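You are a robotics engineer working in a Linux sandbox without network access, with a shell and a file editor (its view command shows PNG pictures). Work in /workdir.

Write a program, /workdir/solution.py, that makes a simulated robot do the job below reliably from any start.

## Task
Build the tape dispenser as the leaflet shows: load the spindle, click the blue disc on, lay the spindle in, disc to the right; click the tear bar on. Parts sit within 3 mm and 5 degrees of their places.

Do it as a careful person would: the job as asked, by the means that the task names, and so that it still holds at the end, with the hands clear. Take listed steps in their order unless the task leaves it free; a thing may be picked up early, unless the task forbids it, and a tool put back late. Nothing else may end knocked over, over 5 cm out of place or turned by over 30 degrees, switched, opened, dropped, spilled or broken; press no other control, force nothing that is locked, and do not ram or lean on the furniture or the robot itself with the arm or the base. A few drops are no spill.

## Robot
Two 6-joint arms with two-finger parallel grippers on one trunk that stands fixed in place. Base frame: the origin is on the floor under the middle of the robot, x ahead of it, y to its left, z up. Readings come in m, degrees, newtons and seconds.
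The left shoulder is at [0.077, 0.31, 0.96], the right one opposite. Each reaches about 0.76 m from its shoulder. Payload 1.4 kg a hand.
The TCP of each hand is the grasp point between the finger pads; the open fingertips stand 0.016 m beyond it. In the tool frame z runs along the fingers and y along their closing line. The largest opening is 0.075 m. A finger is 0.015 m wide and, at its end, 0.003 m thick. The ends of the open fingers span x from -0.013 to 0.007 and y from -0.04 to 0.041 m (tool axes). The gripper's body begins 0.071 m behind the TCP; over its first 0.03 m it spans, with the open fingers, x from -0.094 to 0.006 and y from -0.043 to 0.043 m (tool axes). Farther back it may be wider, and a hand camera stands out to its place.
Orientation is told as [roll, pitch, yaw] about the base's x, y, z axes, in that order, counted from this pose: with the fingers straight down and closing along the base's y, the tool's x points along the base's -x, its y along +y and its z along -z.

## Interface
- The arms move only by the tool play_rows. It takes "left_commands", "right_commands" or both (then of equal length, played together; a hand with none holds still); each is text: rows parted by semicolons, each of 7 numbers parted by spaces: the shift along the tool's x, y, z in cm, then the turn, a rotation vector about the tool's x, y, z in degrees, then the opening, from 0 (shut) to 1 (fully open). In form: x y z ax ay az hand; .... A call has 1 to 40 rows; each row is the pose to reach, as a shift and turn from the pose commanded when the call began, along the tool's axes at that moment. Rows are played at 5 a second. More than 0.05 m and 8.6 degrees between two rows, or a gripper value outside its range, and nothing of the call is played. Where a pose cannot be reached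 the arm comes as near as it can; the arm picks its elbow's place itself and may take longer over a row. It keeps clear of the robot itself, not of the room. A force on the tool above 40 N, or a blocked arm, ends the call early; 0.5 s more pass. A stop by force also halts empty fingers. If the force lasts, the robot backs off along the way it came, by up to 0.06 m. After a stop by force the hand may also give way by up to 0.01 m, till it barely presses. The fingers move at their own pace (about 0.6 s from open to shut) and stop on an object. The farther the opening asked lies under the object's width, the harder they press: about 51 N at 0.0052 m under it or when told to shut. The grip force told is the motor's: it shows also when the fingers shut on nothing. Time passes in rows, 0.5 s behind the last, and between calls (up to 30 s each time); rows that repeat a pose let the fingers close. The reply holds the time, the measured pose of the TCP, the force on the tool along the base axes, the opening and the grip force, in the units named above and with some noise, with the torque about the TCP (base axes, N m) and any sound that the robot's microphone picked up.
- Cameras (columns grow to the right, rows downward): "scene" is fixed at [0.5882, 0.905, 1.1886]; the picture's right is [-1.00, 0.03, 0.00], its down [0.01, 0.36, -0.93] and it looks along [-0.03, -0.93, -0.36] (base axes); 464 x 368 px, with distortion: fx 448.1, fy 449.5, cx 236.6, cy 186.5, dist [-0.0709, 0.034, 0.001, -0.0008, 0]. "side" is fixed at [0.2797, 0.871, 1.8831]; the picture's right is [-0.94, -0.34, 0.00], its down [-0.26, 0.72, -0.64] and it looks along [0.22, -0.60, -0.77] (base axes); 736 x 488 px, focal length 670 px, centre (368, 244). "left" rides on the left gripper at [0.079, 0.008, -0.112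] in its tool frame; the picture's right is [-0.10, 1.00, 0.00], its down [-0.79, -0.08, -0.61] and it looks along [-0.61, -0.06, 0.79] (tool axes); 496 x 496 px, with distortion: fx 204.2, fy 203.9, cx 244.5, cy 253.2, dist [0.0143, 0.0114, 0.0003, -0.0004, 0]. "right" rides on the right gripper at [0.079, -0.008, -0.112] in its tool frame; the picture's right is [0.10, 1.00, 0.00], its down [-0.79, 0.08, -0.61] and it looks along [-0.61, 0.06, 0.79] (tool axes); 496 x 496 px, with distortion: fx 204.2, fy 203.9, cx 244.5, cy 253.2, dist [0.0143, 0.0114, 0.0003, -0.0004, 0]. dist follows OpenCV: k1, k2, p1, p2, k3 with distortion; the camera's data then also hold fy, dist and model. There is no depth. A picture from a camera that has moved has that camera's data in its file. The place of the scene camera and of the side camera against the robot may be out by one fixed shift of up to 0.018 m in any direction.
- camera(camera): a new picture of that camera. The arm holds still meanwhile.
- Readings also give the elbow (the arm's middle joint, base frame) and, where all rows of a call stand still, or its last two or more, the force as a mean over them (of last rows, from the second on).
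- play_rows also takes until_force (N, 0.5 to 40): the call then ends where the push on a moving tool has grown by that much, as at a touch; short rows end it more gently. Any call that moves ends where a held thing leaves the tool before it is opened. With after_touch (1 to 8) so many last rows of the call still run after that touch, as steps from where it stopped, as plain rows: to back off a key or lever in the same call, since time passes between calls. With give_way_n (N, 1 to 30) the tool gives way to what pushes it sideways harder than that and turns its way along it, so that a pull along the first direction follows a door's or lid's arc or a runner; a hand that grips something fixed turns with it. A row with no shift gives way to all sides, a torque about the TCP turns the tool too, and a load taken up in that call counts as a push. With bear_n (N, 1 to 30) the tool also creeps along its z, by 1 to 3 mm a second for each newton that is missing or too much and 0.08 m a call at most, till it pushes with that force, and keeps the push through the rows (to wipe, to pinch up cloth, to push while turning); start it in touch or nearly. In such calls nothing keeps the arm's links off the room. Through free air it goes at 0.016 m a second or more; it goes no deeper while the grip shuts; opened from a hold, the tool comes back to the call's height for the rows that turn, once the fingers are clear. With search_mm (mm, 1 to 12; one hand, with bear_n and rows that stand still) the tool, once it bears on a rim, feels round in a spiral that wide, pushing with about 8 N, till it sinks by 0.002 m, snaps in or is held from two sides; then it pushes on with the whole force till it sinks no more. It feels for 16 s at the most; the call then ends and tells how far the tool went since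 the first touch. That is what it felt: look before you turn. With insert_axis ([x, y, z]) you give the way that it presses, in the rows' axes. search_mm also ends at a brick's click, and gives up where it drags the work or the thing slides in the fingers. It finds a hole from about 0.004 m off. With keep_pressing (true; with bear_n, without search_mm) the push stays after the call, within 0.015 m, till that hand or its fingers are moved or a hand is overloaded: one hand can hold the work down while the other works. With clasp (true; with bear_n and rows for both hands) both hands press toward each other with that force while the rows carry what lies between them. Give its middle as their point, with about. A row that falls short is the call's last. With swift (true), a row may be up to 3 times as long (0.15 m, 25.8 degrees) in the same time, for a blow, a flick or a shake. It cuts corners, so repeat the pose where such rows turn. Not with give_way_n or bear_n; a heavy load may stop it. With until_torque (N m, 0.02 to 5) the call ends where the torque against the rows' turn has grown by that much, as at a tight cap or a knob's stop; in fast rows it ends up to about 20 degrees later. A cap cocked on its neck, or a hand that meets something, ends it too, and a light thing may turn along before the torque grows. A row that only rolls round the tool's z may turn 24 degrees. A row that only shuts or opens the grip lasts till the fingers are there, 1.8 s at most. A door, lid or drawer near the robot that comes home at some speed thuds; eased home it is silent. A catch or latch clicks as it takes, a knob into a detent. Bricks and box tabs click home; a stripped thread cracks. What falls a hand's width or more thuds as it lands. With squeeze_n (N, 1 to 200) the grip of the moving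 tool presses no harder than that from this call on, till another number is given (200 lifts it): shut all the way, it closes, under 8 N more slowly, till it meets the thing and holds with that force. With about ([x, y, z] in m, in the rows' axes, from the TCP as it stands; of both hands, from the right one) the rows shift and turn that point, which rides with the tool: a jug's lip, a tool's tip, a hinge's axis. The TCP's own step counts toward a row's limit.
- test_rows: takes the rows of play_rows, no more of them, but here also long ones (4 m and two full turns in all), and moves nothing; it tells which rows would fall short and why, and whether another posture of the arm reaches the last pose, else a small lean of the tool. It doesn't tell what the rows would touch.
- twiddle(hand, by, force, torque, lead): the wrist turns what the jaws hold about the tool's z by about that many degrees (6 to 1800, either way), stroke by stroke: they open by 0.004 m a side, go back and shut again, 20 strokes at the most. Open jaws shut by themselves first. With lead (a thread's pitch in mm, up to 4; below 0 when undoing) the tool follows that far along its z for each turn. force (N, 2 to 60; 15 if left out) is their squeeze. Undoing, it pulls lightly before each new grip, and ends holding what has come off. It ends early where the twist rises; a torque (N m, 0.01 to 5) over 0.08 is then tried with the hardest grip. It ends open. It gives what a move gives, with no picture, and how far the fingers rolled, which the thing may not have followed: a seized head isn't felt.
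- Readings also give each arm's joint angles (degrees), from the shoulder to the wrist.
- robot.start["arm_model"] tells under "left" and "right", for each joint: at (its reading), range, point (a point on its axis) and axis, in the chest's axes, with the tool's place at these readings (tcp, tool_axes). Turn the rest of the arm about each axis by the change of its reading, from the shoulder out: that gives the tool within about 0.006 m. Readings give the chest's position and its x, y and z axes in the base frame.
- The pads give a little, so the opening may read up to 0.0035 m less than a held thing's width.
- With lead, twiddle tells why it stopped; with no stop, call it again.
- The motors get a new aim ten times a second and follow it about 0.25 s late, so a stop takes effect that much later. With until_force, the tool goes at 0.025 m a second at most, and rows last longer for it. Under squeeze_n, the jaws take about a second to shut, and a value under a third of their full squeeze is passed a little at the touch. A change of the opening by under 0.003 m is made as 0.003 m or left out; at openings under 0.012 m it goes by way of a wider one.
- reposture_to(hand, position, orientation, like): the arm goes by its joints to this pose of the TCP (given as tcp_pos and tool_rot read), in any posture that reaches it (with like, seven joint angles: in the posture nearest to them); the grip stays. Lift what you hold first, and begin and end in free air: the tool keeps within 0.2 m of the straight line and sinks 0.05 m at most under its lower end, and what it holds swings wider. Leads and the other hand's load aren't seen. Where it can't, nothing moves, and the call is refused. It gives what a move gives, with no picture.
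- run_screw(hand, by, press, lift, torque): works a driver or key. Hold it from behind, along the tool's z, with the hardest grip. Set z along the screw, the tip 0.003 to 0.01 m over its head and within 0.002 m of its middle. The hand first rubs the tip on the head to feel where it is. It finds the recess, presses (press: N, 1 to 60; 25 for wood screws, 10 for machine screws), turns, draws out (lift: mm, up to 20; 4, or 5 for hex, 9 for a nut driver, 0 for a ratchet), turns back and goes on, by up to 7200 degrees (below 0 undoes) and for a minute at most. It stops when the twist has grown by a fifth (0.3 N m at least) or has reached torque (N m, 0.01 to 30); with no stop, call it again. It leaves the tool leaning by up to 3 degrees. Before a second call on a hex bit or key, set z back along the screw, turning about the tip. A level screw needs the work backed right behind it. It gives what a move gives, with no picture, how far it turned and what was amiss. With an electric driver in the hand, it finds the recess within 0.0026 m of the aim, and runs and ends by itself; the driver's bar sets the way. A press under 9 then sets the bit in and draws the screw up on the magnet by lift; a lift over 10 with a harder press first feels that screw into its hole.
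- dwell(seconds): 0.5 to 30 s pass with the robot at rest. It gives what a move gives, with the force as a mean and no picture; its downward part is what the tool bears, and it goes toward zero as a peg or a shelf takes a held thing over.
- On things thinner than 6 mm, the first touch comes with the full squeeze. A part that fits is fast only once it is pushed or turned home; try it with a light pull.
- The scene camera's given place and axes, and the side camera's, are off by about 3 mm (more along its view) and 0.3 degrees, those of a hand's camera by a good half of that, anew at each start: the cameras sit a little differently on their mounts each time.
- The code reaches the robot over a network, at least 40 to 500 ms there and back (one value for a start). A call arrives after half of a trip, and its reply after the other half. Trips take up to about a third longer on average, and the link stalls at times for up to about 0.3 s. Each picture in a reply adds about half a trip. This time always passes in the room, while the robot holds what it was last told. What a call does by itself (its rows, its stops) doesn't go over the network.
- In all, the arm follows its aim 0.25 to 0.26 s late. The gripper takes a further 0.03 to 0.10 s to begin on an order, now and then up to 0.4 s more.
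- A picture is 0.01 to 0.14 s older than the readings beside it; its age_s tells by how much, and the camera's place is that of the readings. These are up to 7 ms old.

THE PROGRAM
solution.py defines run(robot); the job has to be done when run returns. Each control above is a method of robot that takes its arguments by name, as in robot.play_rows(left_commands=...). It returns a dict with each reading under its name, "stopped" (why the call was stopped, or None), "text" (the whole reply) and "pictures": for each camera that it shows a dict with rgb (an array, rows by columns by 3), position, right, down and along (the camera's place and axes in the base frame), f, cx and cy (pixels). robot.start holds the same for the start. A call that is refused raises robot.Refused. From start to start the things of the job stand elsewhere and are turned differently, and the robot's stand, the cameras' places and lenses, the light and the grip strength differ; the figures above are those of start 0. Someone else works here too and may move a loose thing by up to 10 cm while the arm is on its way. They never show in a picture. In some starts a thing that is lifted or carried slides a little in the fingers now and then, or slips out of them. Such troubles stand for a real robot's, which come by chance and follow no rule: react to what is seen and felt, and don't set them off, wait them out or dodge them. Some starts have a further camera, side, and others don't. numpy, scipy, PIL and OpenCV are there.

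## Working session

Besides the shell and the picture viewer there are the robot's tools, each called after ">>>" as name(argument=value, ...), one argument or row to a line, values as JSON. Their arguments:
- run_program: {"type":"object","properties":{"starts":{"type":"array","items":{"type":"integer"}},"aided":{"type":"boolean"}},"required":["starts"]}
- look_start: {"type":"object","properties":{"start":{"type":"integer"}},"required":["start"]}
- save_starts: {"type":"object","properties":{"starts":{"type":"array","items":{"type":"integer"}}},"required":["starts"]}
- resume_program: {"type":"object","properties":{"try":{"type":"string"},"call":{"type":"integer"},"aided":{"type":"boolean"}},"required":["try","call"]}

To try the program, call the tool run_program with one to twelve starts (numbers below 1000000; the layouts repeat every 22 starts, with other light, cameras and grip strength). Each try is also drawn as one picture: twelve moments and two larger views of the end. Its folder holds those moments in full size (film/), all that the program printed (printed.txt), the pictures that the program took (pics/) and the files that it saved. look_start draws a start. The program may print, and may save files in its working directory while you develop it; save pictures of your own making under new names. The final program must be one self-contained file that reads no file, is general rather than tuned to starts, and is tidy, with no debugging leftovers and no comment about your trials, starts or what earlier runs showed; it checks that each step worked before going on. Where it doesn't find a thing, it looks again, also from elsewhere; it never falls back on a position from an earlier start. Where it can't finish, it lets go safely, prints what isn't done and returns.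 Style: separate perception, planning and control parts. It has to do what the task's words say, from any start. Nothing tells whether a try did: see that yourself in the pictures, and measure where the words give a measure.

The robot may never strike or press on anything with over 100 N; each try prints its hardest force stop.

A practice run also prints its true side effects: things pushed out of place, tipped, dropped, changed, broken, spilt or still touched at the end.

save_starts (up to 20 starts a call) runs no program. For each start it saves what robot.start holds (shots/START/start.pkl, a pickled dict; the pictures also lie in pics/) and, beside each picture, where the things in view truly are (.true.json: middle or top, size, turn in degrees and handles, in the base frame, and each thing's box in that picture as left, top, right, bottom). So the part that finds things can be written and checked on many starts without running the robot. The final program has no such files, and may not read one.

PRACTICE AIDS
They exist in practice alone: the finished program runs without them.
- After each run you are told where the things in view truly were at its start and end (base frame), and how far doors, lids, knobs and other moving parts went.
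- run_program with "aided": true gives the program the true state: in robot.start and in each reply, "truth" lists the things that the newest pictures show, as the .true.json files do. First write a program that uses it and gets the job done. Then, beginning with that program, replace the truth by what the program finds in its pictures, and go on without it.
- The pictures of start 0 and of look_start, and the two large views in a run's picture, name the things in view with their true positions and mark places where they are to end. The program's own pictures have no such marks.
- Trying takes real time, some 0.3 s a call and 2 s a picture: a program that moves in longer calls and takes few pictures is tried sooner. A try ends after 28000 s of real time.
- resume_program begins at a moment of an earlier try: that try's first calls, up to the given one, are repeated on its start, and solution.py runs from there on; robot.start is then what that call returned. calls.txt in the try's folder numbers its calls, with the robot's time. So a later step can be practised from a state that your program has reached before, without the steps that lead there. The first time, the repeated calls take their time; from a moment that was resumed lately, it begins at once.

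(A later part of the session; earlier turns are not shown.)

```bash
cd /workdir; cat src/i_job.py src/c_filter.py
```

```text
# Each step by its seat: what it is, and the parts that may go there.
STEPS = {
    "socket": ("stand the spindle in its socket", ("spindle",)),
    "left slot": ("stand a side plate in the left slot", PLATES),
    "right slot": ("stand a side plate in the right slot", PLATES),
    "red roll": ("put the red roll on the spindle", ("red roll",)),
    "spacer": ("put the spacer on the spindle", ("spacer",)),
    "yellow roll": ("put the yellow roll on the spindle", ("yellow roll",)),
    "boss": ("click the blue disc on", ("disc",)),
    "notches": ("lay the spindle in, disc to the right", ("spindle",)),
    "ridge": ("click the tear bar on", ("tear bar",)),
}
CLICKING = ("boss", "ridge")


class Job:
    """Always works at the first step that the scene shows to be undone."""

    ATTEMPTS, TAPS = 12, 3

    def __init__(self, robot):
        self.robot, self.hands = robot, Hands(robot)
        self.scene, self.planner = self.hands.scene, self.hands.planner
        self.clicked, self.attempts, self.taps = set(), Counter(), Counter()

    def occupant(self, step):
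        """The part that has entered the step's seat, if any."""
        scene, seat = self.scene, SEATS[step]
        for name in STEPS[step][1]:
            if name in scene.found - self.hands.missed and scene.nodes[name].parent not in SIDES and entered(scene, name, seat):
                if scene.nodes[name].parent != seat.parent:
                    scene.attach(name, seat.parent)
                return name
        return None

    def done(self, step):
        seat = SEATS[step]
        if step in CLICKING:
            return step in self.clicked
        if "boss" in self.clicked and seat.parent in ("spindle", "roll board"):
            return True
        if (name := self.occupant(step)) is None:
            return False
        left_to_next = abs(misfit(self.scene, name, seat)[0][2]) < seat.loose or name in RINGS and self.taps[name] == self.TAPS
        return left_to_next or seated(self.scene, name, seat)

    def undone(self):
        return [step for step in STEPS if not self.done(step)]

    def bar_goes_first(self):
        """Whether the tear bar has to be set on its ridge now, since the laid-in spindle would wall that in."""
        waiting = self.scene.nodes["spindle"].parent in ("table", "roll board") and not self.occupant("ridge")
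        return waiting and self.planner.walled_in("tear bar", SEATS["ridge"], "spindle", SEATS["notches"])

    def advance(self, step):
        """Does the next thing that the step needs."""
        if step == "notches" and self.bar_goes_first():
            self.work("ridge", click=False)
        else:
            self.work(step, step in CLICKING)

    def work(self, step, click):
        hands, seat = self.hands, SEATS[step]
        lost = {seat.parent, *STEPS[step][1]} & (KINDS.keys() - self.scene.known() | hands.missed)
        name = self.occupant(step)
        if lost:
            hands.search(lost)
        elif name in TAP_POINTS and self.taps[name] < self.TAPS:
            self.taps[name] += 1
            with self.listening(step, name):
                hands.tap(name, seat, click)
        elif STEPS[step][1] is PLATES and self.occupant("notches"):
            raise Setback("the spindle lies on the plates")
        else:
            self.bring(step, click)

    @contextmanager
    def listening(self, step, name):
        """Notes whether the thing clicks into the step's seat meanwhile; if so, it is known to be home."""
        before = sum(arm.clicks for arm in self.hands.arms.values())
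        try:
            yield
        finally:
            if step in CLICKING and sum(arm.clicks for arm in self.hands.arms.values()) > before:
                self.clicked.add(step)
                self.scene.put(name, SEATS[step].parent, misfit(self.scene, name, SEATS[step])[2], spread(0.3, 0.3))

    def plan(self, step):
        """Which part to take, how, and where to: into the step's seat or to a stopover."""
        hands, names, plans = self.hands, set(STEPS[step][1]), []
        spare = [SEATS["right slot"]] if step == "left slot" and not self.occupant("right slot") else []
        if step == "right slot":
            names.discard(self.occupant("left slot"))
        loads = {hands.held(arm)[0]: arm for arm in hands.arms.values() if hands.held(arm)}
        for name in sorted(names & {self.occupant(step)} or names & set(loads) or names):
            family = GRIPS["reel" if step == "notches" else name]
            holds = [hands.hold(loads[name])] if name in loads else self.planner.pickings(name, family)
            plans.append((name, *self.planner.transfer(name, family, SEATS[step], holds, spare)))
        name, hold, place = min(plans, key=lambda plan: plan[1].cost)
        for other in loads:
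            if other != name or hold is NO_HOLD:
                return other, *hands.put_down_plan(loads[other])
        return name, hold, place

    def bring(self, step, click):
        hands, (name, hold, place) = self.hands, self.plan(step)
        self.taps[name] = 0
        if hold is NO_HOLD:
            self.scene.unsettle(name, 2, 4)
            hands.close_up(name)
            raise Setback(f"found no way to take the {name}")
        arm = hands.arms[hold.side] if hands.held(hands.arms[hold.side]) else hands.pick(name, hold)
        fitting, click = hands.hover(hands.use(arm.side), place), click and place is SEATS[step]
        try:
            with self.listening(step, name):
                clicks = arm.clicks
                fitting.insert()
                if click and arm.clicks == clicks:
                    arm.press(fitting.tool(-MM))
        except Setback:
            if step not in self.clicked:
                raise
        if step in self.clicked:
            hands.let_go(arm)
        elif click:
            raise Setback(f"the {name} doesn't click")
        else:
            hands.release(fitting)

    def attempt(self, action, *arguments):
        """Runs an action; if it meets a setback, says so and frees the hands."""
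        try:
            action(*arguments)
        except (Setback, self.robot.Refused) as setback:
            print("Setback:", setback)
            with suppress(Setback, self.robot.Refused):
                self.hands.recover()

    def build(self):
        while (undone := self.undone()) and self.attempts[undone[0]] < self.ATTEMPTS:
            self.attempts[undone[0]] += 1
            self.attempt(self.advance, undone[0])

    def clear(self, arm):
        """Puts down what the arm still holds and parks it."""
        hands = self.hands
        if hands.held(arm):
            fitting = hands.hover(hands.use(arm.side), hands.put_down_plan(arm)[1])
            fitting.insert()
            hands.release(fitting)
        hands.station(arm, hands.PARK)

    def run(self):
        self.attempt(self.hands.survey, KINDS, 6)
        self.attempt(self.hands.close_up, "tear bar")
        self.build()
        if not self.undone():
            self.attempt(self.hands.survey, ("base", "spindle", "tear bar", *PLATES), 2)
            self.build()
        for arm in 2 * list(self.hands.arms.values()):
            self.attempt(self.clear, arm)
        undone = [STEPS[step][0] for step in self.undone()]
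        print("Not done: " + "; ".join(undone) if undone else "The tape dispenser is built.")


def run(robot):
    Job(robot).run()


# ======================================================================================
# Perception
# ======================================================================================

TABLE_HEIGHT = 0.75
WORK_AREA = (0.15, 0.68), (-0.56, 0.56)


def spread(shift_mm, turn_degrees):
    """Standard deviations of a twist."""
    return np.r_[np.broadcast_to(shift_mm, 3) * MM, np.broadcast_to(turn_degrees, 3) * DEG]


def slack(name, T, shift_mm, turn_degrees):
    """How far a thing at pose T may be off. The boards and the base stay flat on the table."""
    if name not in FIXTURES:
        return spread(shift_mm, turn_degrees)
    return np.kron(np.eye(2), np.abs(T[:3, :3].T)) @ spread((shift_mm, shift_mm, 0.2), (0.05, 0.05, turn_degrees))


def table_grid(step):
    """Points on the table, in rows that run away from the robot."""
    return np.stack(np.meshgrid(*(np.arange(*span, step) for span in WORK_AREA), 0.0), -1)[:, :, 0]


def read_pose(reply, side):
    return tool_pose(reply[side + "_tcp_pos"], reply[side + "_tool_rot"])


def camera_pose(picture):
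    axes = np.array([picture["right"], picture["down"], picture["along"]]).T
    return pose(Rotation.from_matrix(axes).as_matrix(), picture["position"])


class Node:
    """A frame that rides on its parent. Its error is a small twist in its own axes."""

    def __init__(self, parent, local, slot):
        self.parent, self.local, self.slot = parent, local, slot

    def basis(self):
        return np.eye(6)

    def nudge(self, step):
        self.local = self.local @ pose_of(step)


class Joints(Node):
    """The frame at the end of an arm. Its error is an offset in each joint's reading."""

    def __init__(self, parent, kinematics, slot):
        super().__init__(parent, pose(), slot)
        self.kinematics, self.angles, self.offsets = kinematics, np.zeros(6), np.zeros(6)

    def basis(self):
        jacobian = self.kinematics.jacobian(self.angles + self.offsets, self.local[:3, 3])
        return np.kron(np.eye(2), self.local[:3, :3].T) @ jacobian

    def nudge(self, step):
        self.offsets = self.offsets + step
        self.local = self.kinematics.forward(self.angles + self.offsets)


class Scene:
    """Where the things, the hands and their cameras are, with one covariance for all (a Kalman filter)."""

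    JOINT_OFFSET, ROOT, MOUNT = 2.5 * DEG, spread(2, 0.3), spread((1.2, 1.2, 2), 0.12)
    SAG, SAG_RANGE = spread(1.5, 0.3), 1.5  # what offsets don't explain, and over how many radians it changes
    BACKLASH = np.array([0.16, 0, 0, 0, 0.07, 0.06]) * DEG
    PLAY, FLEX = spread(0.6, 0.08), spread(0.25, 0.03)  # what changes with each move, and with each newton of push

    def __init__(self, start):
        self.nodes, self.found, self.opening = {}, set(), dict.fromkeys(SIDES, FULL_OPENING)
        self.kinematics = {side: Kinematics(start, side) for side in SIDES}
        self.mounts = {side: inverse(read_pose(start, side)) @ camera_pose(start["pictures"][side]) for side in SIDES}
        self.anchors = {}  # the held things, as their hands' cameras have them
        self.cells = table_grid(0.01)
        # Where the cloth has been seen, and where it surely lies on the table and doesn't hang over its front edge.
        self.cloth, self.top = np.zeros((2,) + self.cells.shape[:2], bool)
        deviations = []

        def add(name, kind, parent, local, deviation):
            self.nodes[name] = kind(parent, local, slice(6 * len(self.nodes), 6 * len(self.nodes) + 6))
            deviations.append(np.broadcast_to(deviation, 6))

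        add("table", Node, None, shift(z=TABLE_HEIGHT), spread((0, 0, 3), (0.1, 0.1, 0)))
        for side in SIDES:
            add(side + " root", Node, None, pose(), self.ROOT)
            add(side + " joints", Joints, side + " root", self.kinematics[side], self.JOINT_OFFSET)
            add(side + " sag", Node, side + " joints", pose(), self.SAG)
            add(side, Node, side + " sag", pose(), self.PLAY)
            add(side + " camera", Node, side, self.mounts[side], self.MOUNT)
        for name in KINDS:
            add(name, Node, "table", pose(), 0)
        self.covariance = np.diag(np.concatenate(deviations) ** 2)
        for side in SIDES:
            self.read_arm(side, read_pose(start, side))

    def pose(self, name):
        if name is None:
            return pose()
        return self.pose(self.nodes[name].parent) @ self.nodes[name].local

    def relative(self, name, to):
        return inverse(self.pose(to)) @ self.pose(name)

    def ancestors(self, name):
        parent = self.nodes[name].parent
        return [] if parent is None else [parent] + self.ancestors(parent)

    def known(self):
        return [name for name in KINDS if self.found >= KINDS.keys() & {name, *self.ancestors(name)}]

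    def riders(self, name):
        """The thing and all that rides on it."""
        return [other for other in self.known() if name in [other] + self.ancestors(other)]

    def back(self):
        """The x at which the work ends; the leaflet stands behind it."""
        return max((apply(self.pose(name), KINDS[name].outline)[:, 0].max() for name in self.found.intersection(FIXTURES)), default=0.55)

    def built_in(self, name):
        return self.nodes[name].parent in ("base", "spindle")

    def sensitivity(self, name, to):
        """How the filter's errors add up to the error of one frame against another, in the first one's axes."""
        rows, own = np.zeros((6, len(self.covariance))), inverse(self.pose(name))
        for sign, end in ((1, name), (-1, to)):
            for link in [end] + self.ancestors(end):
                node = self.nodes[link]
                rows[:, node.slot] += sign * adjoint(own @ self.pose(link)) @ node.basis()
        return rows

    def uncertainty(self, name, to):
        rows = self.sensitivity(name, to)
        return rows @ self.covariance @ rows.T

    def nudge(self, step):
        for node in self.nodes.values():
            node.nudge(step[node.slot])

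    def save(self):
        return {name: dict(vars(node)) for name, node in self.nodes.items()}, self.covariance.copy(), set(self.found)

    def restore(self, saved):
        for name, values in saved[0].items():
            vars(self.nodes[name]).update(values)
        self.covariance, self.found = saved[1].copy(), set(saved[2])

    def read_arm(self, side, reading):
        """Takes the tool's pose as the motors read it. Gives the angles of the links, which trail the motors."""
        joints, sag, motors = self.nodes[side + " joints"], self.nodes[side + " sag"], self.kinematics[side].solve(reading)
        angles = np.clip(joints.angles, motors - self.BACKLASH, motors + self.BACKLASH)
        keep = np.exp(-np.linalg.norm(angles - joints.angles) / self.SAG_RANGE)
        joints.angles = angles
        joints.nudge(0)
        sag.local = pose_of(keep * twist_of(sag.local))
        self.covariance[sag.slot] *= keep
        self.covariance[:, sag.slot] *= keep
        self.loosen(side + " sag", self.SAG * np.sqrt(1 - keep**2))
        return angles

    def flex(self, side, push):
        """After a move, the hand is a little off where the links should hold it, the more so under a downward push."""
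        up = self.pose(side + " sag")[2, :3]
        self.put(side, side + " sag", pose(p=up * self.FLEX[2] * push), np.hypot(self.PLAY, self.FLEX * push))

    def angles_for(self, side, tool):
        """The joint angles at which the hand truly has this pose."""
        end = inverse(self.pose(side + " root")) @ tool @ inverse(self.nodes[side + " sag"].local)
        return self.kinematics[side].solve(end) - self.nodes[side + " joints"].offsets

    def hand_at(self, side, angles):
        end = self.kinematics[side].forward(angles + self.nodes[side + " joints"].offsets)
        return self.pose(side + " root") @ end @ self.nodes[side + " sag"].local

    def loosen(self, name, deviation, about=np.eye(4)):
        """The frame may have moved by about that much, at and along the axes of a pose on it."""
        slot, change = self.nodes[name].slot, adjoint(about) * deviation
        self.covariance[slot, slot] += change @ change.T

    def unsettle(self, name, shift_mm, turn_degrees):
        """The thing may have been nudged by about that much."""
        self.loosen(name, slack(name, self.pose(name), shift_mm, turn_degrees))

    def slide(self, name, shift_mm, turn_degrees):
        """The held thing may have slid between the pads by about that much; a round one may also have rocked."""
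        rock = 0.8 if KINDS[name].round else 0.2
        deviation = spread((shift_mm, rock / 2, shift_mm), (rock, turn_degrees, 1.5 * rock))
        self.loosen(name, deviation, self.relative(self.nodes[name].parent, name))

    def grasp(self, name, side, grip):
        """The fingers have shut on the thing and lined it up with their pads."""
        self.loosen(name, spread((0.6, 1.5, 0.6), (2, 1.2, 2)), self.relative(side, name))
        self.attach(name, side)
        rows = (adjoint(inverse(grip)) @ self.sensitivity(name, side))[1::2]
        self.constrain(rows, -twist_of(self.relative(name, side) @ grip)[1::2], spread(0.3, 0.8 if KINDS[name].round else 0.1)[1::2])
        self.anchors[side] = self.relative(name, side + " camera")

    def recall(self, name, side):
        """A held thing looks alike in every picture, so each is weighed against its place in the grip alone."""
        self.put(name, side + " camera", self.anchors[side], 0)
        self.attach(name, side)
        self.slide(name, 0.7, 1.5)

    def note_slip(self, name, side, shift_mm=1.5, turn_degrees=2):
        now, tool = self.relative(name, side + " camera"), self.relative(side, name)
        if differ(now @ tool, self.anchors[side] @ tool, shift_mm * MM, turn_degrees):
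            self.anchors[side] = now

    def put(self, name, parent, local, deviation):
        """Starts a thing's estimate afresh."""
        node = self.nodes[name]
        node.parent, node.local = parent, local
        self.covariance[node.slot] = self.covariance[:, node.slot] = 0
        self.loosen(name, deviation)
        self.found.add(name)

    def attach(self, name, parent):
        """From now on the thing rides on this parent."""
        node, change = self.nodes[name], np.eye(len(self.covariance))
        change[node.slot] = self.sensitivity(name, parent)
        node.local, node.parent = self.relative(name, parent), parent
        self.covariance = change @ self.covariance @ change.T

    def constrain(self, rows, errors, deviations):
        """Takes in measurements: rows times the filter's error equal errors, within deviations."""
        gain = self.covariance @ rows.T
        gain = gain @ np.linalg.inv(rows @ gain + np.diag(np.square(deviations)))
        self.nudge(gain @ errors)
        self.covariance = self.covariance - gain @ rows @ self.covariance
```

```bash
cd /workdir; cat src/d_vision.py; cat dev/build.sh dev/full.py dev/res.py dev/sb.sh dev/lg.sh dev/sum.sh
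```

```text
# Ranges of log(red / green), log(blue / green) and log(green), after balancing the picture on the cloth.
COLOUR_RANGES = {
    CLOTH: ((0.08, 0.33), (0.36, 0.9), (0, 6)),
    WOOD: ((0.125, 0.38), (-0.6, -0.195), (0, 6)),
    GREEN: ((-2, -0.27), (-0.45, 0.12), (0, 6)),
    BLUE: ((-2, -0.08), (0.25, 1.2), (0, 6)),
    RED: ((0.36, 3), (-0.35, 0.3), (0, 6)),
    YELLOW: ((0.0, 0.5), (-4, -0.55), (0, 6)),
    CREAM: ((-0.04, 0.125), (-0.26, -0.02), (4.45, 6)),
    BLACK: ((-0.16, 0.16), (-0.2, 0.22), (0, 4.8)),
    GREY: ((-0.22, 0.1), (-0.12, 0.22), (3.7, 5.5)),
    STEEL: ((-0.15, 0.13), (-0.23, 0.2), (4.2, 6)),
    HAND: ((-0.12, 0.12), (-0.17, 0.17), (0, 5)),
}
RED_SHEEN = (0.14, 0.5), (-0.11, 0.1), (4.9, 6)
BLACK_SHADE = (-0.1, 0.24), (0, 0.5), (0, 3.62)
CLOTH_RGB = np.array([96, 78, 136], "f4")


def colour_maps(rgb):
    """For each pixel and each colour, how well they agree (0 to 1)."""

    def features(image):
        logs = np.log(np.maximum(image, 0) + 6)
        return logs[..., 0] - logs[..., 1], logs[..., 2] - logs[..., 1], logs[..., 1]

    def agreement(values, ranges):
        depth = np.min([np.minimum(v - low, high - v) for v, (low, high) in zip(values, ranges)], 0)
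        return np.clip(depth / 0.04 + 0.5, 0, 1)

    smooth = cv2.GaussianBlur(rgb, (0, 0), 0.7)
    cloth = agreement(features(smooth), COLOUR_RANGES[CLOTH]) > 0.5
    if cloth.sum() > 2000:
        gain = CLOTH_RGB / np.median(smooth[cloth], 0)
        smooth = smooth * gain / gain[1]
    values = features(smooth)
    maps = np.stack([agreement(values, COLOUR_RANGES[colour]) for colour in range(HAND + 1)], -1).astype("f4")
    maps[..., RED] = np.maximum(maps[..., RED], agreement(values, RED_SHEEN))
    maps[..., BLACK] = np.maximum(maps[..., BLACK], agreement(values, BLACK_SHADE))
    maps[..., CLOTH] *= 1 - maps[..., BLACK]
    return maps


class View:
    """An undistorted picture of a hand camera. Points and rays are in the camera's axes."""

    def __init__(self, picture, side, scene):
        self.side, self.camera = side, side + " camera"
        self.focal = np.array([picture["f"], picture.get("fy", picture["f"])])
        self.centre = np.array([picture["cx"], picture["cy"]])
        self.size = np.array(picture["rgb"].shape[1::-1])
        matrix = np.r_[np.c_[np.diag(self.focal), self.centre], [Z]]
        maps = cv2.initUndistortRectifyMap(matrix, np.array(picture.get("dist", np.zeros(5)), float), None, matrix,
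                                           tuple(self.size), cv2.CV_32FC1)
        self.rgb = cv2.remap(picture["rgb"].astype("f4"), *maps, cv2.INTER_CUBIC, borderMode=cv2.BORDER_REPLICATE)
        self.colours = colour_maps(self.rgb)
        self.hands = {hand: hand_shape(scene.opening[hand], hand) for hand in SIDES}
        self.beyond = ~self.shows(np.stack(maps, -1), 3)
        self.hidden = self.beyond | self.render([(self.hands[side], scene.relative(side, self.camera))])

    def project(self, points):
        return points[..., :2] / np.maximum(points[..., 2:], 1e-3) * self.focal + self.centre

    def rays(self, pixels):
        return unit(np.c_[(pixels - self.centre) / self.focal, np.ones(len(pixels))])

    def shows(self, pixels, border=0):
        return ((pixels >= border) & (pixels <= self.size - 1 - border)).all(-1)

    def lookup(self, image, pixels):
        column, row = np.moveaxis(np.clip(np.round(pixels), 0, self.size - 1).astype(int), -1, 0)
        return image[row, column]

    def cast(self, bodies, rays):
        """The range, the colour and the body's number where each ray first meets one of the bodies."""
        ranges, colours, owners = np.full(len(rays), FAR), np.full(len(rays), CLOTH), np.full(len(rays), -1)
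        for number, (shape, T) in enumerate(bodies):
            middle = T[:3, :3] @ shape.middle + T[:3, 3]
            outside = middle @ middle - shape.radius**2
            near = np.flatnonzero(rays @ middle > (np.sqrt(outside) if outside > 0 else -FAR))
            if len(near):
                reach, colour = shape.cast(-T[:3, 3] @ T[:3, :3], rays[near] @ T[:3, :3])
                first = reach < ranges[near]
                ranges[near[first]], colours[near[first]], owners[near[first]] = reach[first], colour[first], number
        return ranges, colours, owners

    def render(self, bodies, step=3):
        """A mask of the pixels that the bodies cover."""
        rows, columns = np.mgrid[1:self.size[1]:step, 1:self.size[0]:step]
        covered = self.cast(bodies, self.rays(np.c_[columns.ravel(), rows.ravel()]))[2] >= 0
        mask = np.kron(covered.reshape(rows.shape), np.ones((step, step), bool))
        return np.pad(mask, (0, step), "edge")[:self.size[1], :self.size[0]]


class Edges:
    """Points on the edges of one frame's shape, with the places in the picture that may belong to each."""

    def __init__(self, name, points, pixels, normals, behind, ahead, outward):
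        self.name, self.points, self.pixels, self.normals = name, points, pixels, normals
        self.behind, self.ahead, self.outward = behind, ahead, outward
        self.places = self.merits = self.width = None

    def keep(self, chosen):
        fields = self.points, self.pixels, self.normals, self.behind, self.ahead, self.outward
        return Edges(self.name, *(field[chosen] for field in fields))

    def search(self, view, reach, avoid):
        """Looks along each normal for steps in the picture, best with the expected colours on either side."""
        steps = np.arange(-reach - 3, reach + 3.01, 0.5)
        grid = (self.pixels[:, None] + steps[:, None] * self.normals[:, None]).astype("f4")
        along = (self.normals[:, None, ::-1] * (1, -1)).astype("f4")
        profile = sum(cv2.remap(view.rgb, grid + k * along, None, cv2.INTER_CUBIC, borderMode=cv2.BORDER_REPLICATE)
                      for k in (-1, 0, 1)) / 3
        slope, expected, peak = np.zeros((3,) + profile.shape[:2])
        slope[:, 2:-2] = np.linalg.norm(profile[:, 4:] + profile[:, 3:-1] - profile[:, 1:-3] - profile[:, :-4], axis=2) / 3
        colours, each = view.lookup(view.colours, grid), np.arange(len(grid))
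        behind, ahead = colours[each, :, self.behind], colours[each, :, self.ahead]
        change = np.maximum(behind[:, :-8] - behind[:, 8:], 0) + np.maximum(ahead[:, 8:] - ahead[:, :-8], 0)
        crease = np.maximum(behind[:, :-8], behind[:, 8:]) / 2
        expected[:, 4:-4] = np.where((self.behind != self.ahead)[:, None], change**2 / 4, crease) + 0.02
        peak[:, 6:-6] = (slope[:, 6:-6] >= slope[:, 5:-7]) & (slope[:, 6:-6] > slope[:, 7:-5])
        merit = peak * expected * slope**2 / (slope**2 + 64) * ~view.lookup(avoid, grid)
        best = np.clip(np.argsort(-merit, 1)[:, :4], 1, len(steps) - 2)
        before, at, after = (slope[each[:, None], best + k] for k in (-1, 0, 1))
        fraction = np.clip(0.5 * (before - after) / np.minimum(before - 2 * at + after, -1e-6), -0.5, 0.5)
        self.places = steps[best] + fraction / 2 + np.sum(self.normals * self.pixels, 1)[:, None]
        self.merits = merit[each[:, None], best]
        return self

    def pull(self, pixels, width):
        """How far each point is drawn along its normal, and how surely (0 to 1)."""
        gaps = self.places - np.sum(self.normals * pixels, 1)[:, None]
        weights = self.merits * np.exp(-0.5 * (gaps / width) ** 2)
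        total = weights.sum(1)
        return (weights * gaps).sum(1) / (total + 1e-12), total / (total + 0.1)


class Fit:
    """Fits the scene to the edges in one picture. The filter's covariance changes only at commit."""

    STAGES = ((30, (14, 10, 7, 5)), (10, (5, 3.5, 2.5, 1.8)), (3, (1.4, 1.0, 0.7, 0.7)))
    FINGERS = finger_outline()

    def __init__(self, scene, view):
        self.scene, self.view, self.matched = scene, view, {}
        self.moved = np.zeros(len(scene.covariance))
        self.information = np.zeros_like(scene.covariance)

    def save(self):
        return self.scene.save(), self.moved.copy(), dict(self.matched)

    def restore(self, saved):
        self.scene.restore(saved[0])
        self.moved, self.matched = saved[1].copy(), dict(saved[2])

    def put(self, name, parent, local, deviation):
        self.scene.put(name, parent, local, deviation)
        self.moved[self.scene.nodes[name].slot] = 0

    def bodies(self):
        scene, view = self.scene, self.view
        shapes = {name: KINDS[name].shape for name in scene.known()} | view.hands
        return {name: (shape, scene.relative(name, view.camera)) for name, shape in shapes.items()}

    def in_picture(self, shape, T, spacing):
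        """A shape's edge points within the picture: in its own axes, as pixels, their normals and ranges."""
        eye = -T[:3, 3] @ T[:3, :3]
        points, directions = shape.edges(spacing * np.linalg.norm(eye - shape.middle) / self.view.focal[0], eye)
        seen = apply(T, points)
        pixels = self.view.project(seen)
        along = self.view.project(apply(T, points + 1e-4 * directions)) - pixels + 1e-12
        good = (seen[:, 2] > 0.03) & self.view.shows(pixels, 4) & ~self.view.lookup(self.view.beyond, pixels)
        return points[good], pixels[good], unit(along[good, ::-1] * (1, -1)), np.linalg.norm(seen[good], axis=1)

    def edges(self, name, bodies, creases):
        """The thing's edges that should be in sight."""
        points, pixels, normals, ranges = self.in_picture(*bodies[name], 3)
        beside = pixels + np.multiply.outer((-0.02, 0.02, -1.5, 1.5, -3.5, 3.5), normals)
        hits = self.view.cast(list(bodies.values()), self.view.rays(beside.reshape(-1, 2)))
        reach, colours, owners = (field.reshape(6, -1) for field in hits)
        seen = (reach[:2].max(0) > ranges - 0.4 * MM) & (np.abs(reach[:2] - ranges).min(0) < MM)
        own = owners == list(bodies).index(name)
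        plain = (colours[2:] == colours[2]).all(0)
        outline = (colours[0] != colours[1]) & (colours[2] != colours[3])
        useful = (colours[2:4] != HAND).all(0) & (outline | (plain & creases))
        edges = Edges(name, points, pixels, normals, colours[2], colours[3], 1.0 * own[2] - own[3])
        return edges.keep(seen & useful)

    def finger_edges(self):
        points, directions = self.FINGERS.edges(2 * MM)
        T = self.scene.relative(self.view.side, self.view.camera)
        pixels = self.view.project(apply(T, points))
        normals = unit((self.view.project(apply(T, points + 1e-4 * directions)) - pixels)[:, ::-1] * (1, -1))
        ahead = self.view.lookup(self.view.colours, pixels + 6 * normals).argmax(1)
        edges = Edges(self.view.side, points, pixels, normals, np.full(len(points), HAND), ahead, np.ones(len(points)))
        return edges.keep(ahead <= CREAM)

    def equations(self, edges):
        """What the edges say on the twist of their frame against the camera."""
        T = self.scene.relative(edges.name, self.view.camera)
        seen = apply(T, edges.points)
        gaps, sureness = edges.pull(self.view.project(seen), edges.width)
        scaled = edges.normals * self.view.focal / seen[:, 2:]
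        slope = np.c_[scaled, -np.sum(scaled * seen[:, :2], 1) / seen[:, 2]] @ T[:3, :3]
        rows = np.c_[slope, np.cross(edges.points, slope), edges.outward, edges.outward * np.linalg.norm(slope, axis=1)]
        weights = sureness / (edges.width**2 * (1 + sureness.sum() / 100))
        matrix, vector = rows.T @ (rows * weights[:, None]), rows.T @ (weights * gaps)
        # An outline may look wider or narrower all round by a fraction of a pixel, and be so by a fraction of a mm.
        share = matrix[:6, 6:] @ np.linalg.inv(matrix[6:, 6:] + np.diag([0.3**-2, (0.2 * MM) ** -2]))
        return matrix[:6, :6] - share @ matrix[6:, :6], vector[:6] - share @ vector[6:]

    def solve(self, active, widths):
        scene = self.scene
        rows = {name: scene.sensitivity(name, self.view.camera) for name in self.matched}
        for width in widths:
            for edges in active:
                edges.width = width
            self.information, pull = np.zeros_like(scene.covariance), np.zeros_like(self.moved)
            for name, edges in self.matched.items():
                matrix, vector = self.equations(edges)
                self.information += rows[name].T @ matrix @ rows[name]
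                pull += rows[name].T @ vector
            moved = np.linalg.solve(np.eye(len(pull)) + scene.covariance @ self.information,
                                    scene.covariance @ (pull + self.information @ self.moved))
            scene.nudge(moved - self.moved)
            self.moved = moved

    def run(self, names, first_stage=1, fingers=False):
        """Draws these things onto their edges, from coarse to fine. What was matched before keeps its say."""
        view = self.view
        for reach, widths in self.STAGES[first_stage:]:
            bodies = self.bodies()
            active = [self.edges(name, bodies, creases=reach < 5) for name in names]
            active = [edges.search(view, reach, view.hidden) for edges in active if len(edges.points) > 5]
            if fingers and len((edges := self.finger_edges()).points) > 20:
                active.append(edges.search(view, min(reach, 10), view.beyond))
            self.drop(names)
            self.matched |= {edges.name: edges for edges in active}
            self.solve(active, widths)

    def drop(self, names):
        self.matched = {name: edges for name, edges in self.matched.items() if name not in names}

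    def support(self, names, creases=False):
        """For each edge point of these things that should be in sight, how surely it is there."""
        bodies, sure = self.bodies(), [np.zeros(0)]
        for edges in (self.edges(name, bodies, creases) for name in names):
            if len(edges.points):
                sureness = edges.search(self.view, 3, self.view.hidden).pull(edges.pixels, 0.8)[1]
                inward = -np.where(edges.outward < 0, -1, 1)[:, None] * edges.normals
                own, each = np.where(edges.outward < 0, edges.ahead, edges.behind), np.arange(len(sureness))
                colour = [self.view.lookup(self.view.colours, edges.pixels + k * inward)[each, own] for k in (1, 2, 3)]
                sure.append(sureness * (0.3 + 0.7 * np.max(colour, 0)))
        return np.concatenate(sure)

    def commit(self):
        covariance = self.scene.covariance
        covariance = np.linalg.solve(np.eye(len(covariance)) + covariance @ self.information, covariance)
        self.scene.covariance = (covariance + covariance.T) / 2
#!/bin/bash
cd /workdir; cat src/*.py ${1:+dev/harness.py dev/$1} > solution.py; python -m py_compile solution.py
def run(robot):
    Job.ATTEMPTS = 7; Fitting.TRIES = 7
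    try: Job(Recorder(robot)).run()
    except Exception: _tb.print_exc()
    say('END t=%.0fs' % (_time.time() - _T0))
def run(robot):
    import glob
    Job.ATTEMPTS = 7; Fitting.TRIES = 7
    for line in open('/workdir/dev/target.txt'):
        r, n, count = line.split(); n = int(n)
        H, more = resume(robot, r, n)
        if all(np.abs(H.arms[s].reading[:3, 3] - robot.start[s + '_tcp_pos']).max() < 0.0015 for s in SIDES): break
    else: print('no checkpoint', robot.start['time_s']); return
    J = more['job']; J.attempts.clear(); vars(H).setdefault('jams', Counter())
    try:
        for _ in range(int(count)):
            if u := J.undone(): J.attempts[u[0]] += 1; J.attempt(J.advance, u[0])
    except Exception: _tb.print_exc()
    print(r, n, 'undone', J.undone())
#!/bin/bash
# sb.sh RUN : setbacks and notable slips per start
for R in /workdir/runs/$1*; do echo "== ${R##*/} $(tail -1 $R/printed.txt | cut -c1-60) $(grep END $R/dev.txt)"; grep -E 'CHECKPOINT|SETBACK|CROSS|REFUSED' $R/dev.txt | sed -e 's/CHECKPOINT /#/; s/STEP //; s/ t=[0-9]*s//; s/  */ /g; s/\[ /[/; s/ (the readings.*//; s/; the commanded.*//' | awk '/^#/{c=$0; next} /^CROSS/{x=$2; sub(/\[/,"",x); if (x*x+$4*$4>4) print "   " c " " $0; next} {print "   " c " " $0}' | cut -c1-130; done
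#!/bin/bash
# lg.sh RUN from to : compact log lines between call numbers
awk -v a=$2 -v b=$3 '{n=$1; if($1=="CHECKPOINT"||$1=="!")n=$2; if(n+0>0)c=n+0; if(c>=a&&c<=b)print}' /workdir/runs/$1*/dev.txt | sed -E 's/(second|first) plate//; s/tear bar//; s/ look [rl] [0-9.]*s//; s/ +/ /g; s/\[ /[/g; s/true-est/te/' | cut -c1-${4:-110}
#!/bin/bash
for R in /workdir/runs/$1*; do echo "== $R"; grep -v '^Setback' $R/printed.txt | tail -8 | cut -c1-100; grep -E 'CHECKPOINT|PLAN|SETBACK|CROSS|INSPECT|  ! |END|REFUSED' $R/dev.txt | sed -e 's/CHECKPOINT /#/; s/STEP //; s/ sd \[.*//; s/INSPECT /I /; s/  */ /g; s/ t=[0-9]*s//; s/PLAN //; s/cost //; s/pitch /p/; s/ w /w/; s/ (the readings.*//; s/; the commanded.*//; s/\[ /[/' | awk '/^#/{printf "\n"} {printf "%s | ", $0}' | cut -c1-${2:-260}; echo; done
```

```bash
cd /workdir; cat dev/harness.py | head -150; dev/sb.sh 042_start81; dev/lg.sh 042_start81 293 335 130
```

```text
# ---- development harness ----
import pickle as _pickle, time as _time, traceback as _tb, os as _os, sys as _sys, io as _io
np.set_printoptions(precision=1, suppress=True, linewidth=200)
_U = np.array([1000] * 3 + [1 / DEG] * 3)
_LOG = open('dev.txt', 'w')
def say(*a): print(*a, file=_LOG, flush=True)
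class Recorder:
    def __init__(s, robot, first=0):
        s._r = robot; s.start = robot.start; s.Refused = robot.Refused; s.n = first; s.truth = {}; s.last = None
    def __getattr__(s, name):
        f = getattr(s._r, name)
        def call(**kw):
            s.n += 1
            try: rep = f(**kw)
            except s.Refused as e:
                say(s.n, name, 'REFUSED', e); raise
            s.last = rep
            if name == 'camera': s.truth = rep.get('truth') or {}
            else:
                extra = {k: v for k, v in rep.items() if not k.startswith(('left', 'right', 'chest', 'text', 'truth', 'pictures', 'time_s', 'stops so far', 'stopped ')) and v}
                if extra: say('   !', s.n, str(extra).split(' (the readings')[0])
            return rep
        return call
_CLASSES = {}
class _P(_pickle.Pickler):
    def persistent_id(s, o):
        if isinstance(o, Recorder): return 'robot'
        if isinstance(o, type) and globals().get(o.__name__) is o and o.__module__ == Scene.__module__: return 'class ' + o.__name__
    def reducer_override(s, o):
        if not isinstance(o, (type, Recorder)) and globals().get(type(o).__name__) is type(o) and type(o).__module__ == Scene.__module__:
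            if isinstance(o, tuple): return type(o), tuple(o)
            import copyreg; return copyreg._reconstructor, (type(o), object, None), dict(vars(o))
        return NotImplemented
def dump(o, name):
    with open(name, 'wb') as f: _P(f).dump(o)
def load(name, robot=None):
    class Un(_pickle.Unpickler):
        def persistent_load(s, i): return robot if i == 'robot' else globals()[i[6:]]
    return Un(open(name, 'rb')).load()
def checkpoint(H, tag, **more):
    dump((H, more), 'ck_%03d.pkl' % H.robot.n); say('CHECKPOINT', H.robot.n, tag)
_look = Hands.look
def _dev_look(self, arm, *wanted, **kw):
    _os.makedirs('looks', exist_ok=True); before = _io.BytesIO(); _P(before).dump(self.scene); t = _time.time()
    L = _look(self, arm, *wanted, **kw); n = self.robot.n
    dump((before.getvalue(), self.robot.last['pictures'][arm.side], arm.side, wanted, self.scene, self.robot.truth), 'looks/%03d.pkl' % n); dump(kw, 'looks/%03d.opt' % n)
    sup = {m: L.fit.support(self.scene.riders(m)) for m in (*wanted, *self.held(arm)[:1]) if m in self.scene.found} if len(wanted) < 4 else {}
    say('%3d look %s %.1fs' % (n, arm.side[0], _time.time() - t), ' '.join('%s %d/%.2f' % (m, len(v), v.mean() if len(v) else 0) for m, v in sup.items()), 'MISSED %s' % L.missed if L.missed else '',
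        *[truth_of(self, m) for m in (self.held(arm) or wanted)[:1]])
    return L
Hands.look = _dev_look
_move = Arm.move
def _dev_move(self, corners, *a, **k):
    try: return _move(self, corners, *a, **k)
    finally:
        say('%3d move %s' % (self.robot.n, self.side[0]), 'at', self.pose[:3, 3] * 1000, 'miss', self.miss(self.scene.hand_at(self.side, corners[-1])) * _U, 'F', self.force, 'w %.1f' % (self.width * 1000))
Arm.move = _dev_move
def off(H, name, parent, goal):
    sc = H.scene; T = sc.relative(name, parent); G = sc.pose(parent)
    d = twist_of(inverse(goal) @ T); R = goal[:3, :3]; sd = np.sqrt(np.diag(sc.uncertainty(name, parent)))
    return 'off %s sd %s' % (np.r_[R @ d[:3], R @ d[3:]] * _U, sd * _U)
def true(H, word): return [(t['centre'], t['yaw'], t['tilt']) for t in (H.robot.truth['things'] if isinstance(H.robot.truth, dict) and H.robot.truth else H.robot.truth) if t['name'] == word]
def resume(robot, run, n):
    import glob
    robot = Recorder(robot, n); H, more = load(glob.glob('/workdir/runs/%s*/ck_%03d.pkl' % (run, n))[0], robot); return H, more
def brief(rep): return ' / '.join(l for l in rep['text'].split('\n') if not l.startswith(('left', 'right', 'chest', 'truth')))[:600]
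def inspect(H, arm, name, point, views, at=(0.40, 0.0, 0.97)):
    """Holds a point of the thing in front of the other hand's camera. views: (azimuth, elevation, range) of the camera."""
    sc = H.scene; other = H.arms[SIDES[arm.side == 'left']]; at = np.array(at)
    T = pose(p=at - apply(sc.pose(name), np.array(point) * MM)) @ arm.pose; H.travel(arm, sc.angles_for(arm.side, T))
    own = apply(arm.pose, hand_spheres(arm.width)[:, :3]); rad = hand_spheres(arm.width)[:, 3]
    own = np.r_[own, apply(sc.pose(name), KINDS[name].outline)]; rad = np.r_[rad, np.zeros(len(KINDS[name].outline))]
    S = hand_spheres(FULL_OPENING); other.synchronise()
    for az, el, r in views:
        d = rotation(az * SIGN[other.side] * DEG * Z) @ np.array([np.cos(el * DEG), 0, np.sin(el * DEG)]); best = (-9, None)
        for spin, off_axis in product(range(0, 360, 15), (20, 30, 38)):
            cam = pose(frame(-d, Z, (2, 1)), at + r * d) @ turn(Z, spin) @ turn(X, -off_axis); tool = cam @ inverse(sc.mounts[other.side])
            q = sc.angles_for(other.side, tool); P = apply(tool, S[:, :3])
            gap = (np.linalg.norm(P[:, None] - own, axis=2) - rad - S[:, 3:]).min()
            score = min(other.kinematics.margin(q) / 15, gap / 0.04, min(H.planner.gaps(other.side, q[None], FULL_OPENING).values()) / 0.03)
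            if score > best[0]: best = score, q, tool
        say('inspect', az, el, r, best[0])
        if best[0] > 0.4:
            other.glide([sc.angles_for(other.side, pose(p=0.08 * d) @ best[2])]); other.glide([best[1]]); H.look(other); other.glide([sc.angles_for(other.side, pose(p=0.08 * d) @ best[2])])
    H.station(other, H.PARK)

_go = Fitting.go; _flook = Fitting.look
def _fit_say(f, tag):
    d = twist_of(f.scene.relative(f.name, f.seat.parent) @ inverse(f.goal)); say('%3d   %s' % (f.arm.robot.n, tag), 'off', f.offset() * 1000, 'rot', d[3:] / DEG, 'F', f.arm.force)
def _dev_go(f, height, *a, **k):
    Arm.move = _move
    try: _go(f, height, *a, **k)
    finally: Arm.move = _dev_move; _fit_say(f, 'go %.1f' % (height * 1000))
def _dev_flook(f):
    _flook(f); _fit_say(f, 'seen')
Fitting.go = _dev_go; Fitting.look = _dev_flook
_QUIET = [True]
def _dev_move(self, corners, *a, **k):
    try: return _move(self, corners, *a, **k)
    finally:
        if not _QUIET[0]: say('%3d move %s' % (self.robot.n, self.side[0]), 'at', self.pose[:3, 3] * 1000, 'miss', self.miss(self.scene.hand_at(self.side, corners[-1])) * _U, 'F', self.force, 'w %.1f' % (self.width * 1000))
Arm.move = _dev_move
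_PEEK = [False]; _WORD = {'first plate': 'side plate', 'second plate': 'side plate', 'spindle': 'tape spindle', 'red roll': 'red tape roll', 'yellow roll': 'yellow tape roll', 'spacer': 'spacer ring', 'disc': 'blue end disc', 'tear bar': 'tear bar'}

def truth_of(H, name):
    sc = H.scene; tr = H.robot.truth; tr = tr['things'] if isinstance(tr, dict) and tr else tr
    if name not in _WORD or name not in sc.found: return ''
    T = sc.pose(name); mid = apply(T, np.array([0, 0, 0.0075]) if name == 'tear bar' else KINDS[name].shape.middle)
    t = min((t for t in tr if t['name'] == _WORD[name]), key=lambda t: np.linalg.norm(t['centre'] - mid), default=None)
    return '' if t is None else 'true-est %s low %.0f tilt %s/%.0f' % ((t['centre'] - mid) * 1000, t['foot_top_z'][0] * 1000, t['tilt'], angle_between(T[:3, 2], Z))


_advance = Job.advance
def _dev_advance(J, step):
    J.attempts[step] -= 1; checkpoint(J.hands, 'STEP %s #%d t=%.0fs' % (step, J.attempts[step], _time.time() - _T0), job=J); J.attempts[step] += 1
    _advance(J, step)
Job.advance = _dev_advance; _T0 = _time.time()
_plan = Job.plan
def _dev_plan(J, step):
    name, hold, place = r = _plan(J, step)
    say('PLAN', name, hold.side, 'cost %.1f' % hold.cost, hold.side and 'pitch %.0f w %.0f' % (angle_between(hold.grip.tool[:3, 2], -Z), hold.grip.width * 1000), '' if place is SEATS[step] or place is None else 'via %s %s' % (place.parent, place.local[:3, 3] * 1000))
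    return r
Job.plan = _dev_plan
_inspect = Hands.inspect
def _dev_inspect(H, arm, name, seat, goal, height):
    _l = H.look
    def look(*a, **k):
        del H.look
        r = _l(*a, **k); o, d, _ = misfit(H.scene, name, seat); say('INSPECT', name, o * 1000, '%.0f' % d, *(['sp %.0f' % (misfit(H.scene, 'spindle', SEATS['socket'])[0][2] * 1000)] if seat.parent == 'spindle' else [])); return r
    H.look = look
    try: _inspect(H, arm, name, seat, goal, height)
    finally: vars(H).pop('look', None)
Hands.inspect = _dev_inspect
_recover = Hands.recover
def _dev_recover(H): say('SETBACK', _sys.exc_info()[1]); _recover(H)
Hands.recover = _dev_recover
_press = Arm.press
def _dev_press(arm, tool):
    _QUIET[0] = False
    try: _press(arm, tool)
    finally: _QUIET[0] = True
Arm.press = _dev_press
def resume_job(robot, run, n):
    H, more = resume(robot, run, n); J = more['job']; _survey = H.survey
    J.build()
    if not J.undone(): J.attempt(H.survey, ("base", "spindle", "tear bar", *PLATES), 2); J.build()
    for arm in 2 * list(H.arms.values()): J.attempt(J.clear, arm)
    print('undone', J.undone())
== 042_start81 The tape dispenser is built. END t=1887s
   #249 notches #0 CROSS [1.2 0.6 3.3 0.3 -0.2 0.1]
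   #293 ridge #0 SETBACK the right arm stopped: stopped in row 4 (right hand): the force on the tool passed its limit at 42 N
   #334 ridge #1 SETBACK the right arm stopped: stopped in row 3 (right hand): the force on the tool passed its limit at 44 N
   #359 ridge #2 SETBACK the right arm stopped: stopped in row 3 (right hand): the force on the tool passed its limit at 42 N
293 spindle 259/0.62 te [5.6 3.2 1.8] low 774 tilt 90/90
CHECKPOINT 293 STEP ridge #0 t=1223s
PLAN right cost 5.5 pitch 40 w 18 
297 44/0.73 te [7.3 4.6 1.8] low 750 tilt 12/11
299 66/0.62 te [7. 4.6 1.8] low 750 tilt 12/11
303 41/0.73 te [6.8 5.1 1.4] low 750 tilt 12/11
305 39/0.86 te [7. 4.9 0.4] low 799 tilt 12/11
310 base 419/0.68 39/0.85 te [5.3 4.6 2.5] low 871 tilt 1/1
310 seen off [-1.8 1.9 33.7] rot [0.9 -0.1 -0.1] F [-1.3 -0.8 1.1]
312 base 411/0.68 41/0.81 te [5.9 4.3 1.9] low 849 tilt 10/9
312 seen off [-1.2 -4.9 12.9] rot [9.3 -0.2 0. ] F [-5.3 -1.8 0.3]
315 base 406/0.67 41/0.83 te [5.5 3.7 1.8] low 847 tilt 11/10
315 seen off [-0.8 -4.5 10.5] rot [10.1 0.1 -0.1] F [8.9 1.4 -0.5]
316 go 4.5 off [0.4 -4.4 5.1] rot [10.1 0. 0. ] F [8. 1.1 -0.5]
317 go 1.5 off [0.3 -5.1 3.4] rot [9.8 0.4 0.3] F [-1.4 -0.1 -0.3]
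318 base 383/0.68 41/0.81 te [5.8 3.6 2.4] low 840 tilt 11/10
318 seen off [-0.3 -5.6 3. ] rot [9.9 0.5 0.3] F [-1.4 -0.1 -0.3]
319 go 2.0 off [0.5 -0.8 1.2] rot [9.7 0.3 -0.1] F [8.5 3.1 0.2]
320 go 1.5 off [0.3 1.1 1.7] rot [6.8 0.4 0.2] F [-7.3 -0.1 0.3]
321 go 1.5 off [1.1 -0.9 1.4] rot [2.4 0.3 0.2] F [5.6 -0.1 1.1]
322 go 1.5 off [0.2 0.7 2.8] rot [0.8 0.5 0.1] F [-7.1 -0.4 0.8]
323 base 396/0.64 39/0.80 te [5.3 4.5 1.6] low 841 tilt 2/1
323 seen off [-0.1 0.6 3.8] rot [0.1 0.6 -0. ] F [-7.1 -0.4 0.8]
324 go 0.0 off [1. 0.3 2.1] rot [-0.1 0. 0. ] F [-5.2 -0.1 0.6]
325 base 401/0.64 40/0.77 te [5.6 4. 2.3] low 839 tilt 1/0
325 seen off [0.2 0.1 2.1] rot [-0.1 0.2 -0. ] F [-5.2 -0.1 0.6]
326 move r at [538. -70.7 854. ] miss [1.3 0.2 -1.4 -0.2 -0.2 -0. ] F [1.7 -2.8 8.8] w 17.3
327 move r at [536.9 -71.2 852.8] miss [3.4 0.7 -0.2 0. -0.7 0. ] F [-3.3 -3.2 16.3] w 17.3
328 move r at [536.7 -71.2 852.7] miss [5.2 1.1 -0.1 0.2 -1.3 -0. ] F [-1.8 -4.3 22. ] w 17.3
329 move r at [535.7 -71.4 850.6] miss [8.1 1.7 2. 0.4 -2.3 -0.2] F [-3.5 -4.2 26.4] w 17.3
330 move r at [535.4 -71.7 846.4] miss [10.9 2.5 6.2 0.7 -3.7 -0.3] F [-4.3 -4.5 28.3] w 17.3
331 move r at [535.2 -72.3 846.2] miss [13.9 3.9 6.4 1.1 -4.2 -0.3] F [-3. -5.2 31.1] w 17.3
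 ! 332 {'stopped': 'stopped in row 4 (right hand): the force on the tool passed its limit at 42 N
332 move r at [536.9 -68.7 853.2] miss [15.1 1.5 -0.6 -1.5 -3.3 -0.5] F [0.3 -3.8 9. ] w 17.3
SETBACK the right arm stopped: stopped in row 4 (right hand): the force on the tool passed its limit at 42 N (the readings are fro
CHECKPOINT 334 STEP ridge #1 t=1436s
PLAN right cost 4.0 pitch 40 w 18 
```

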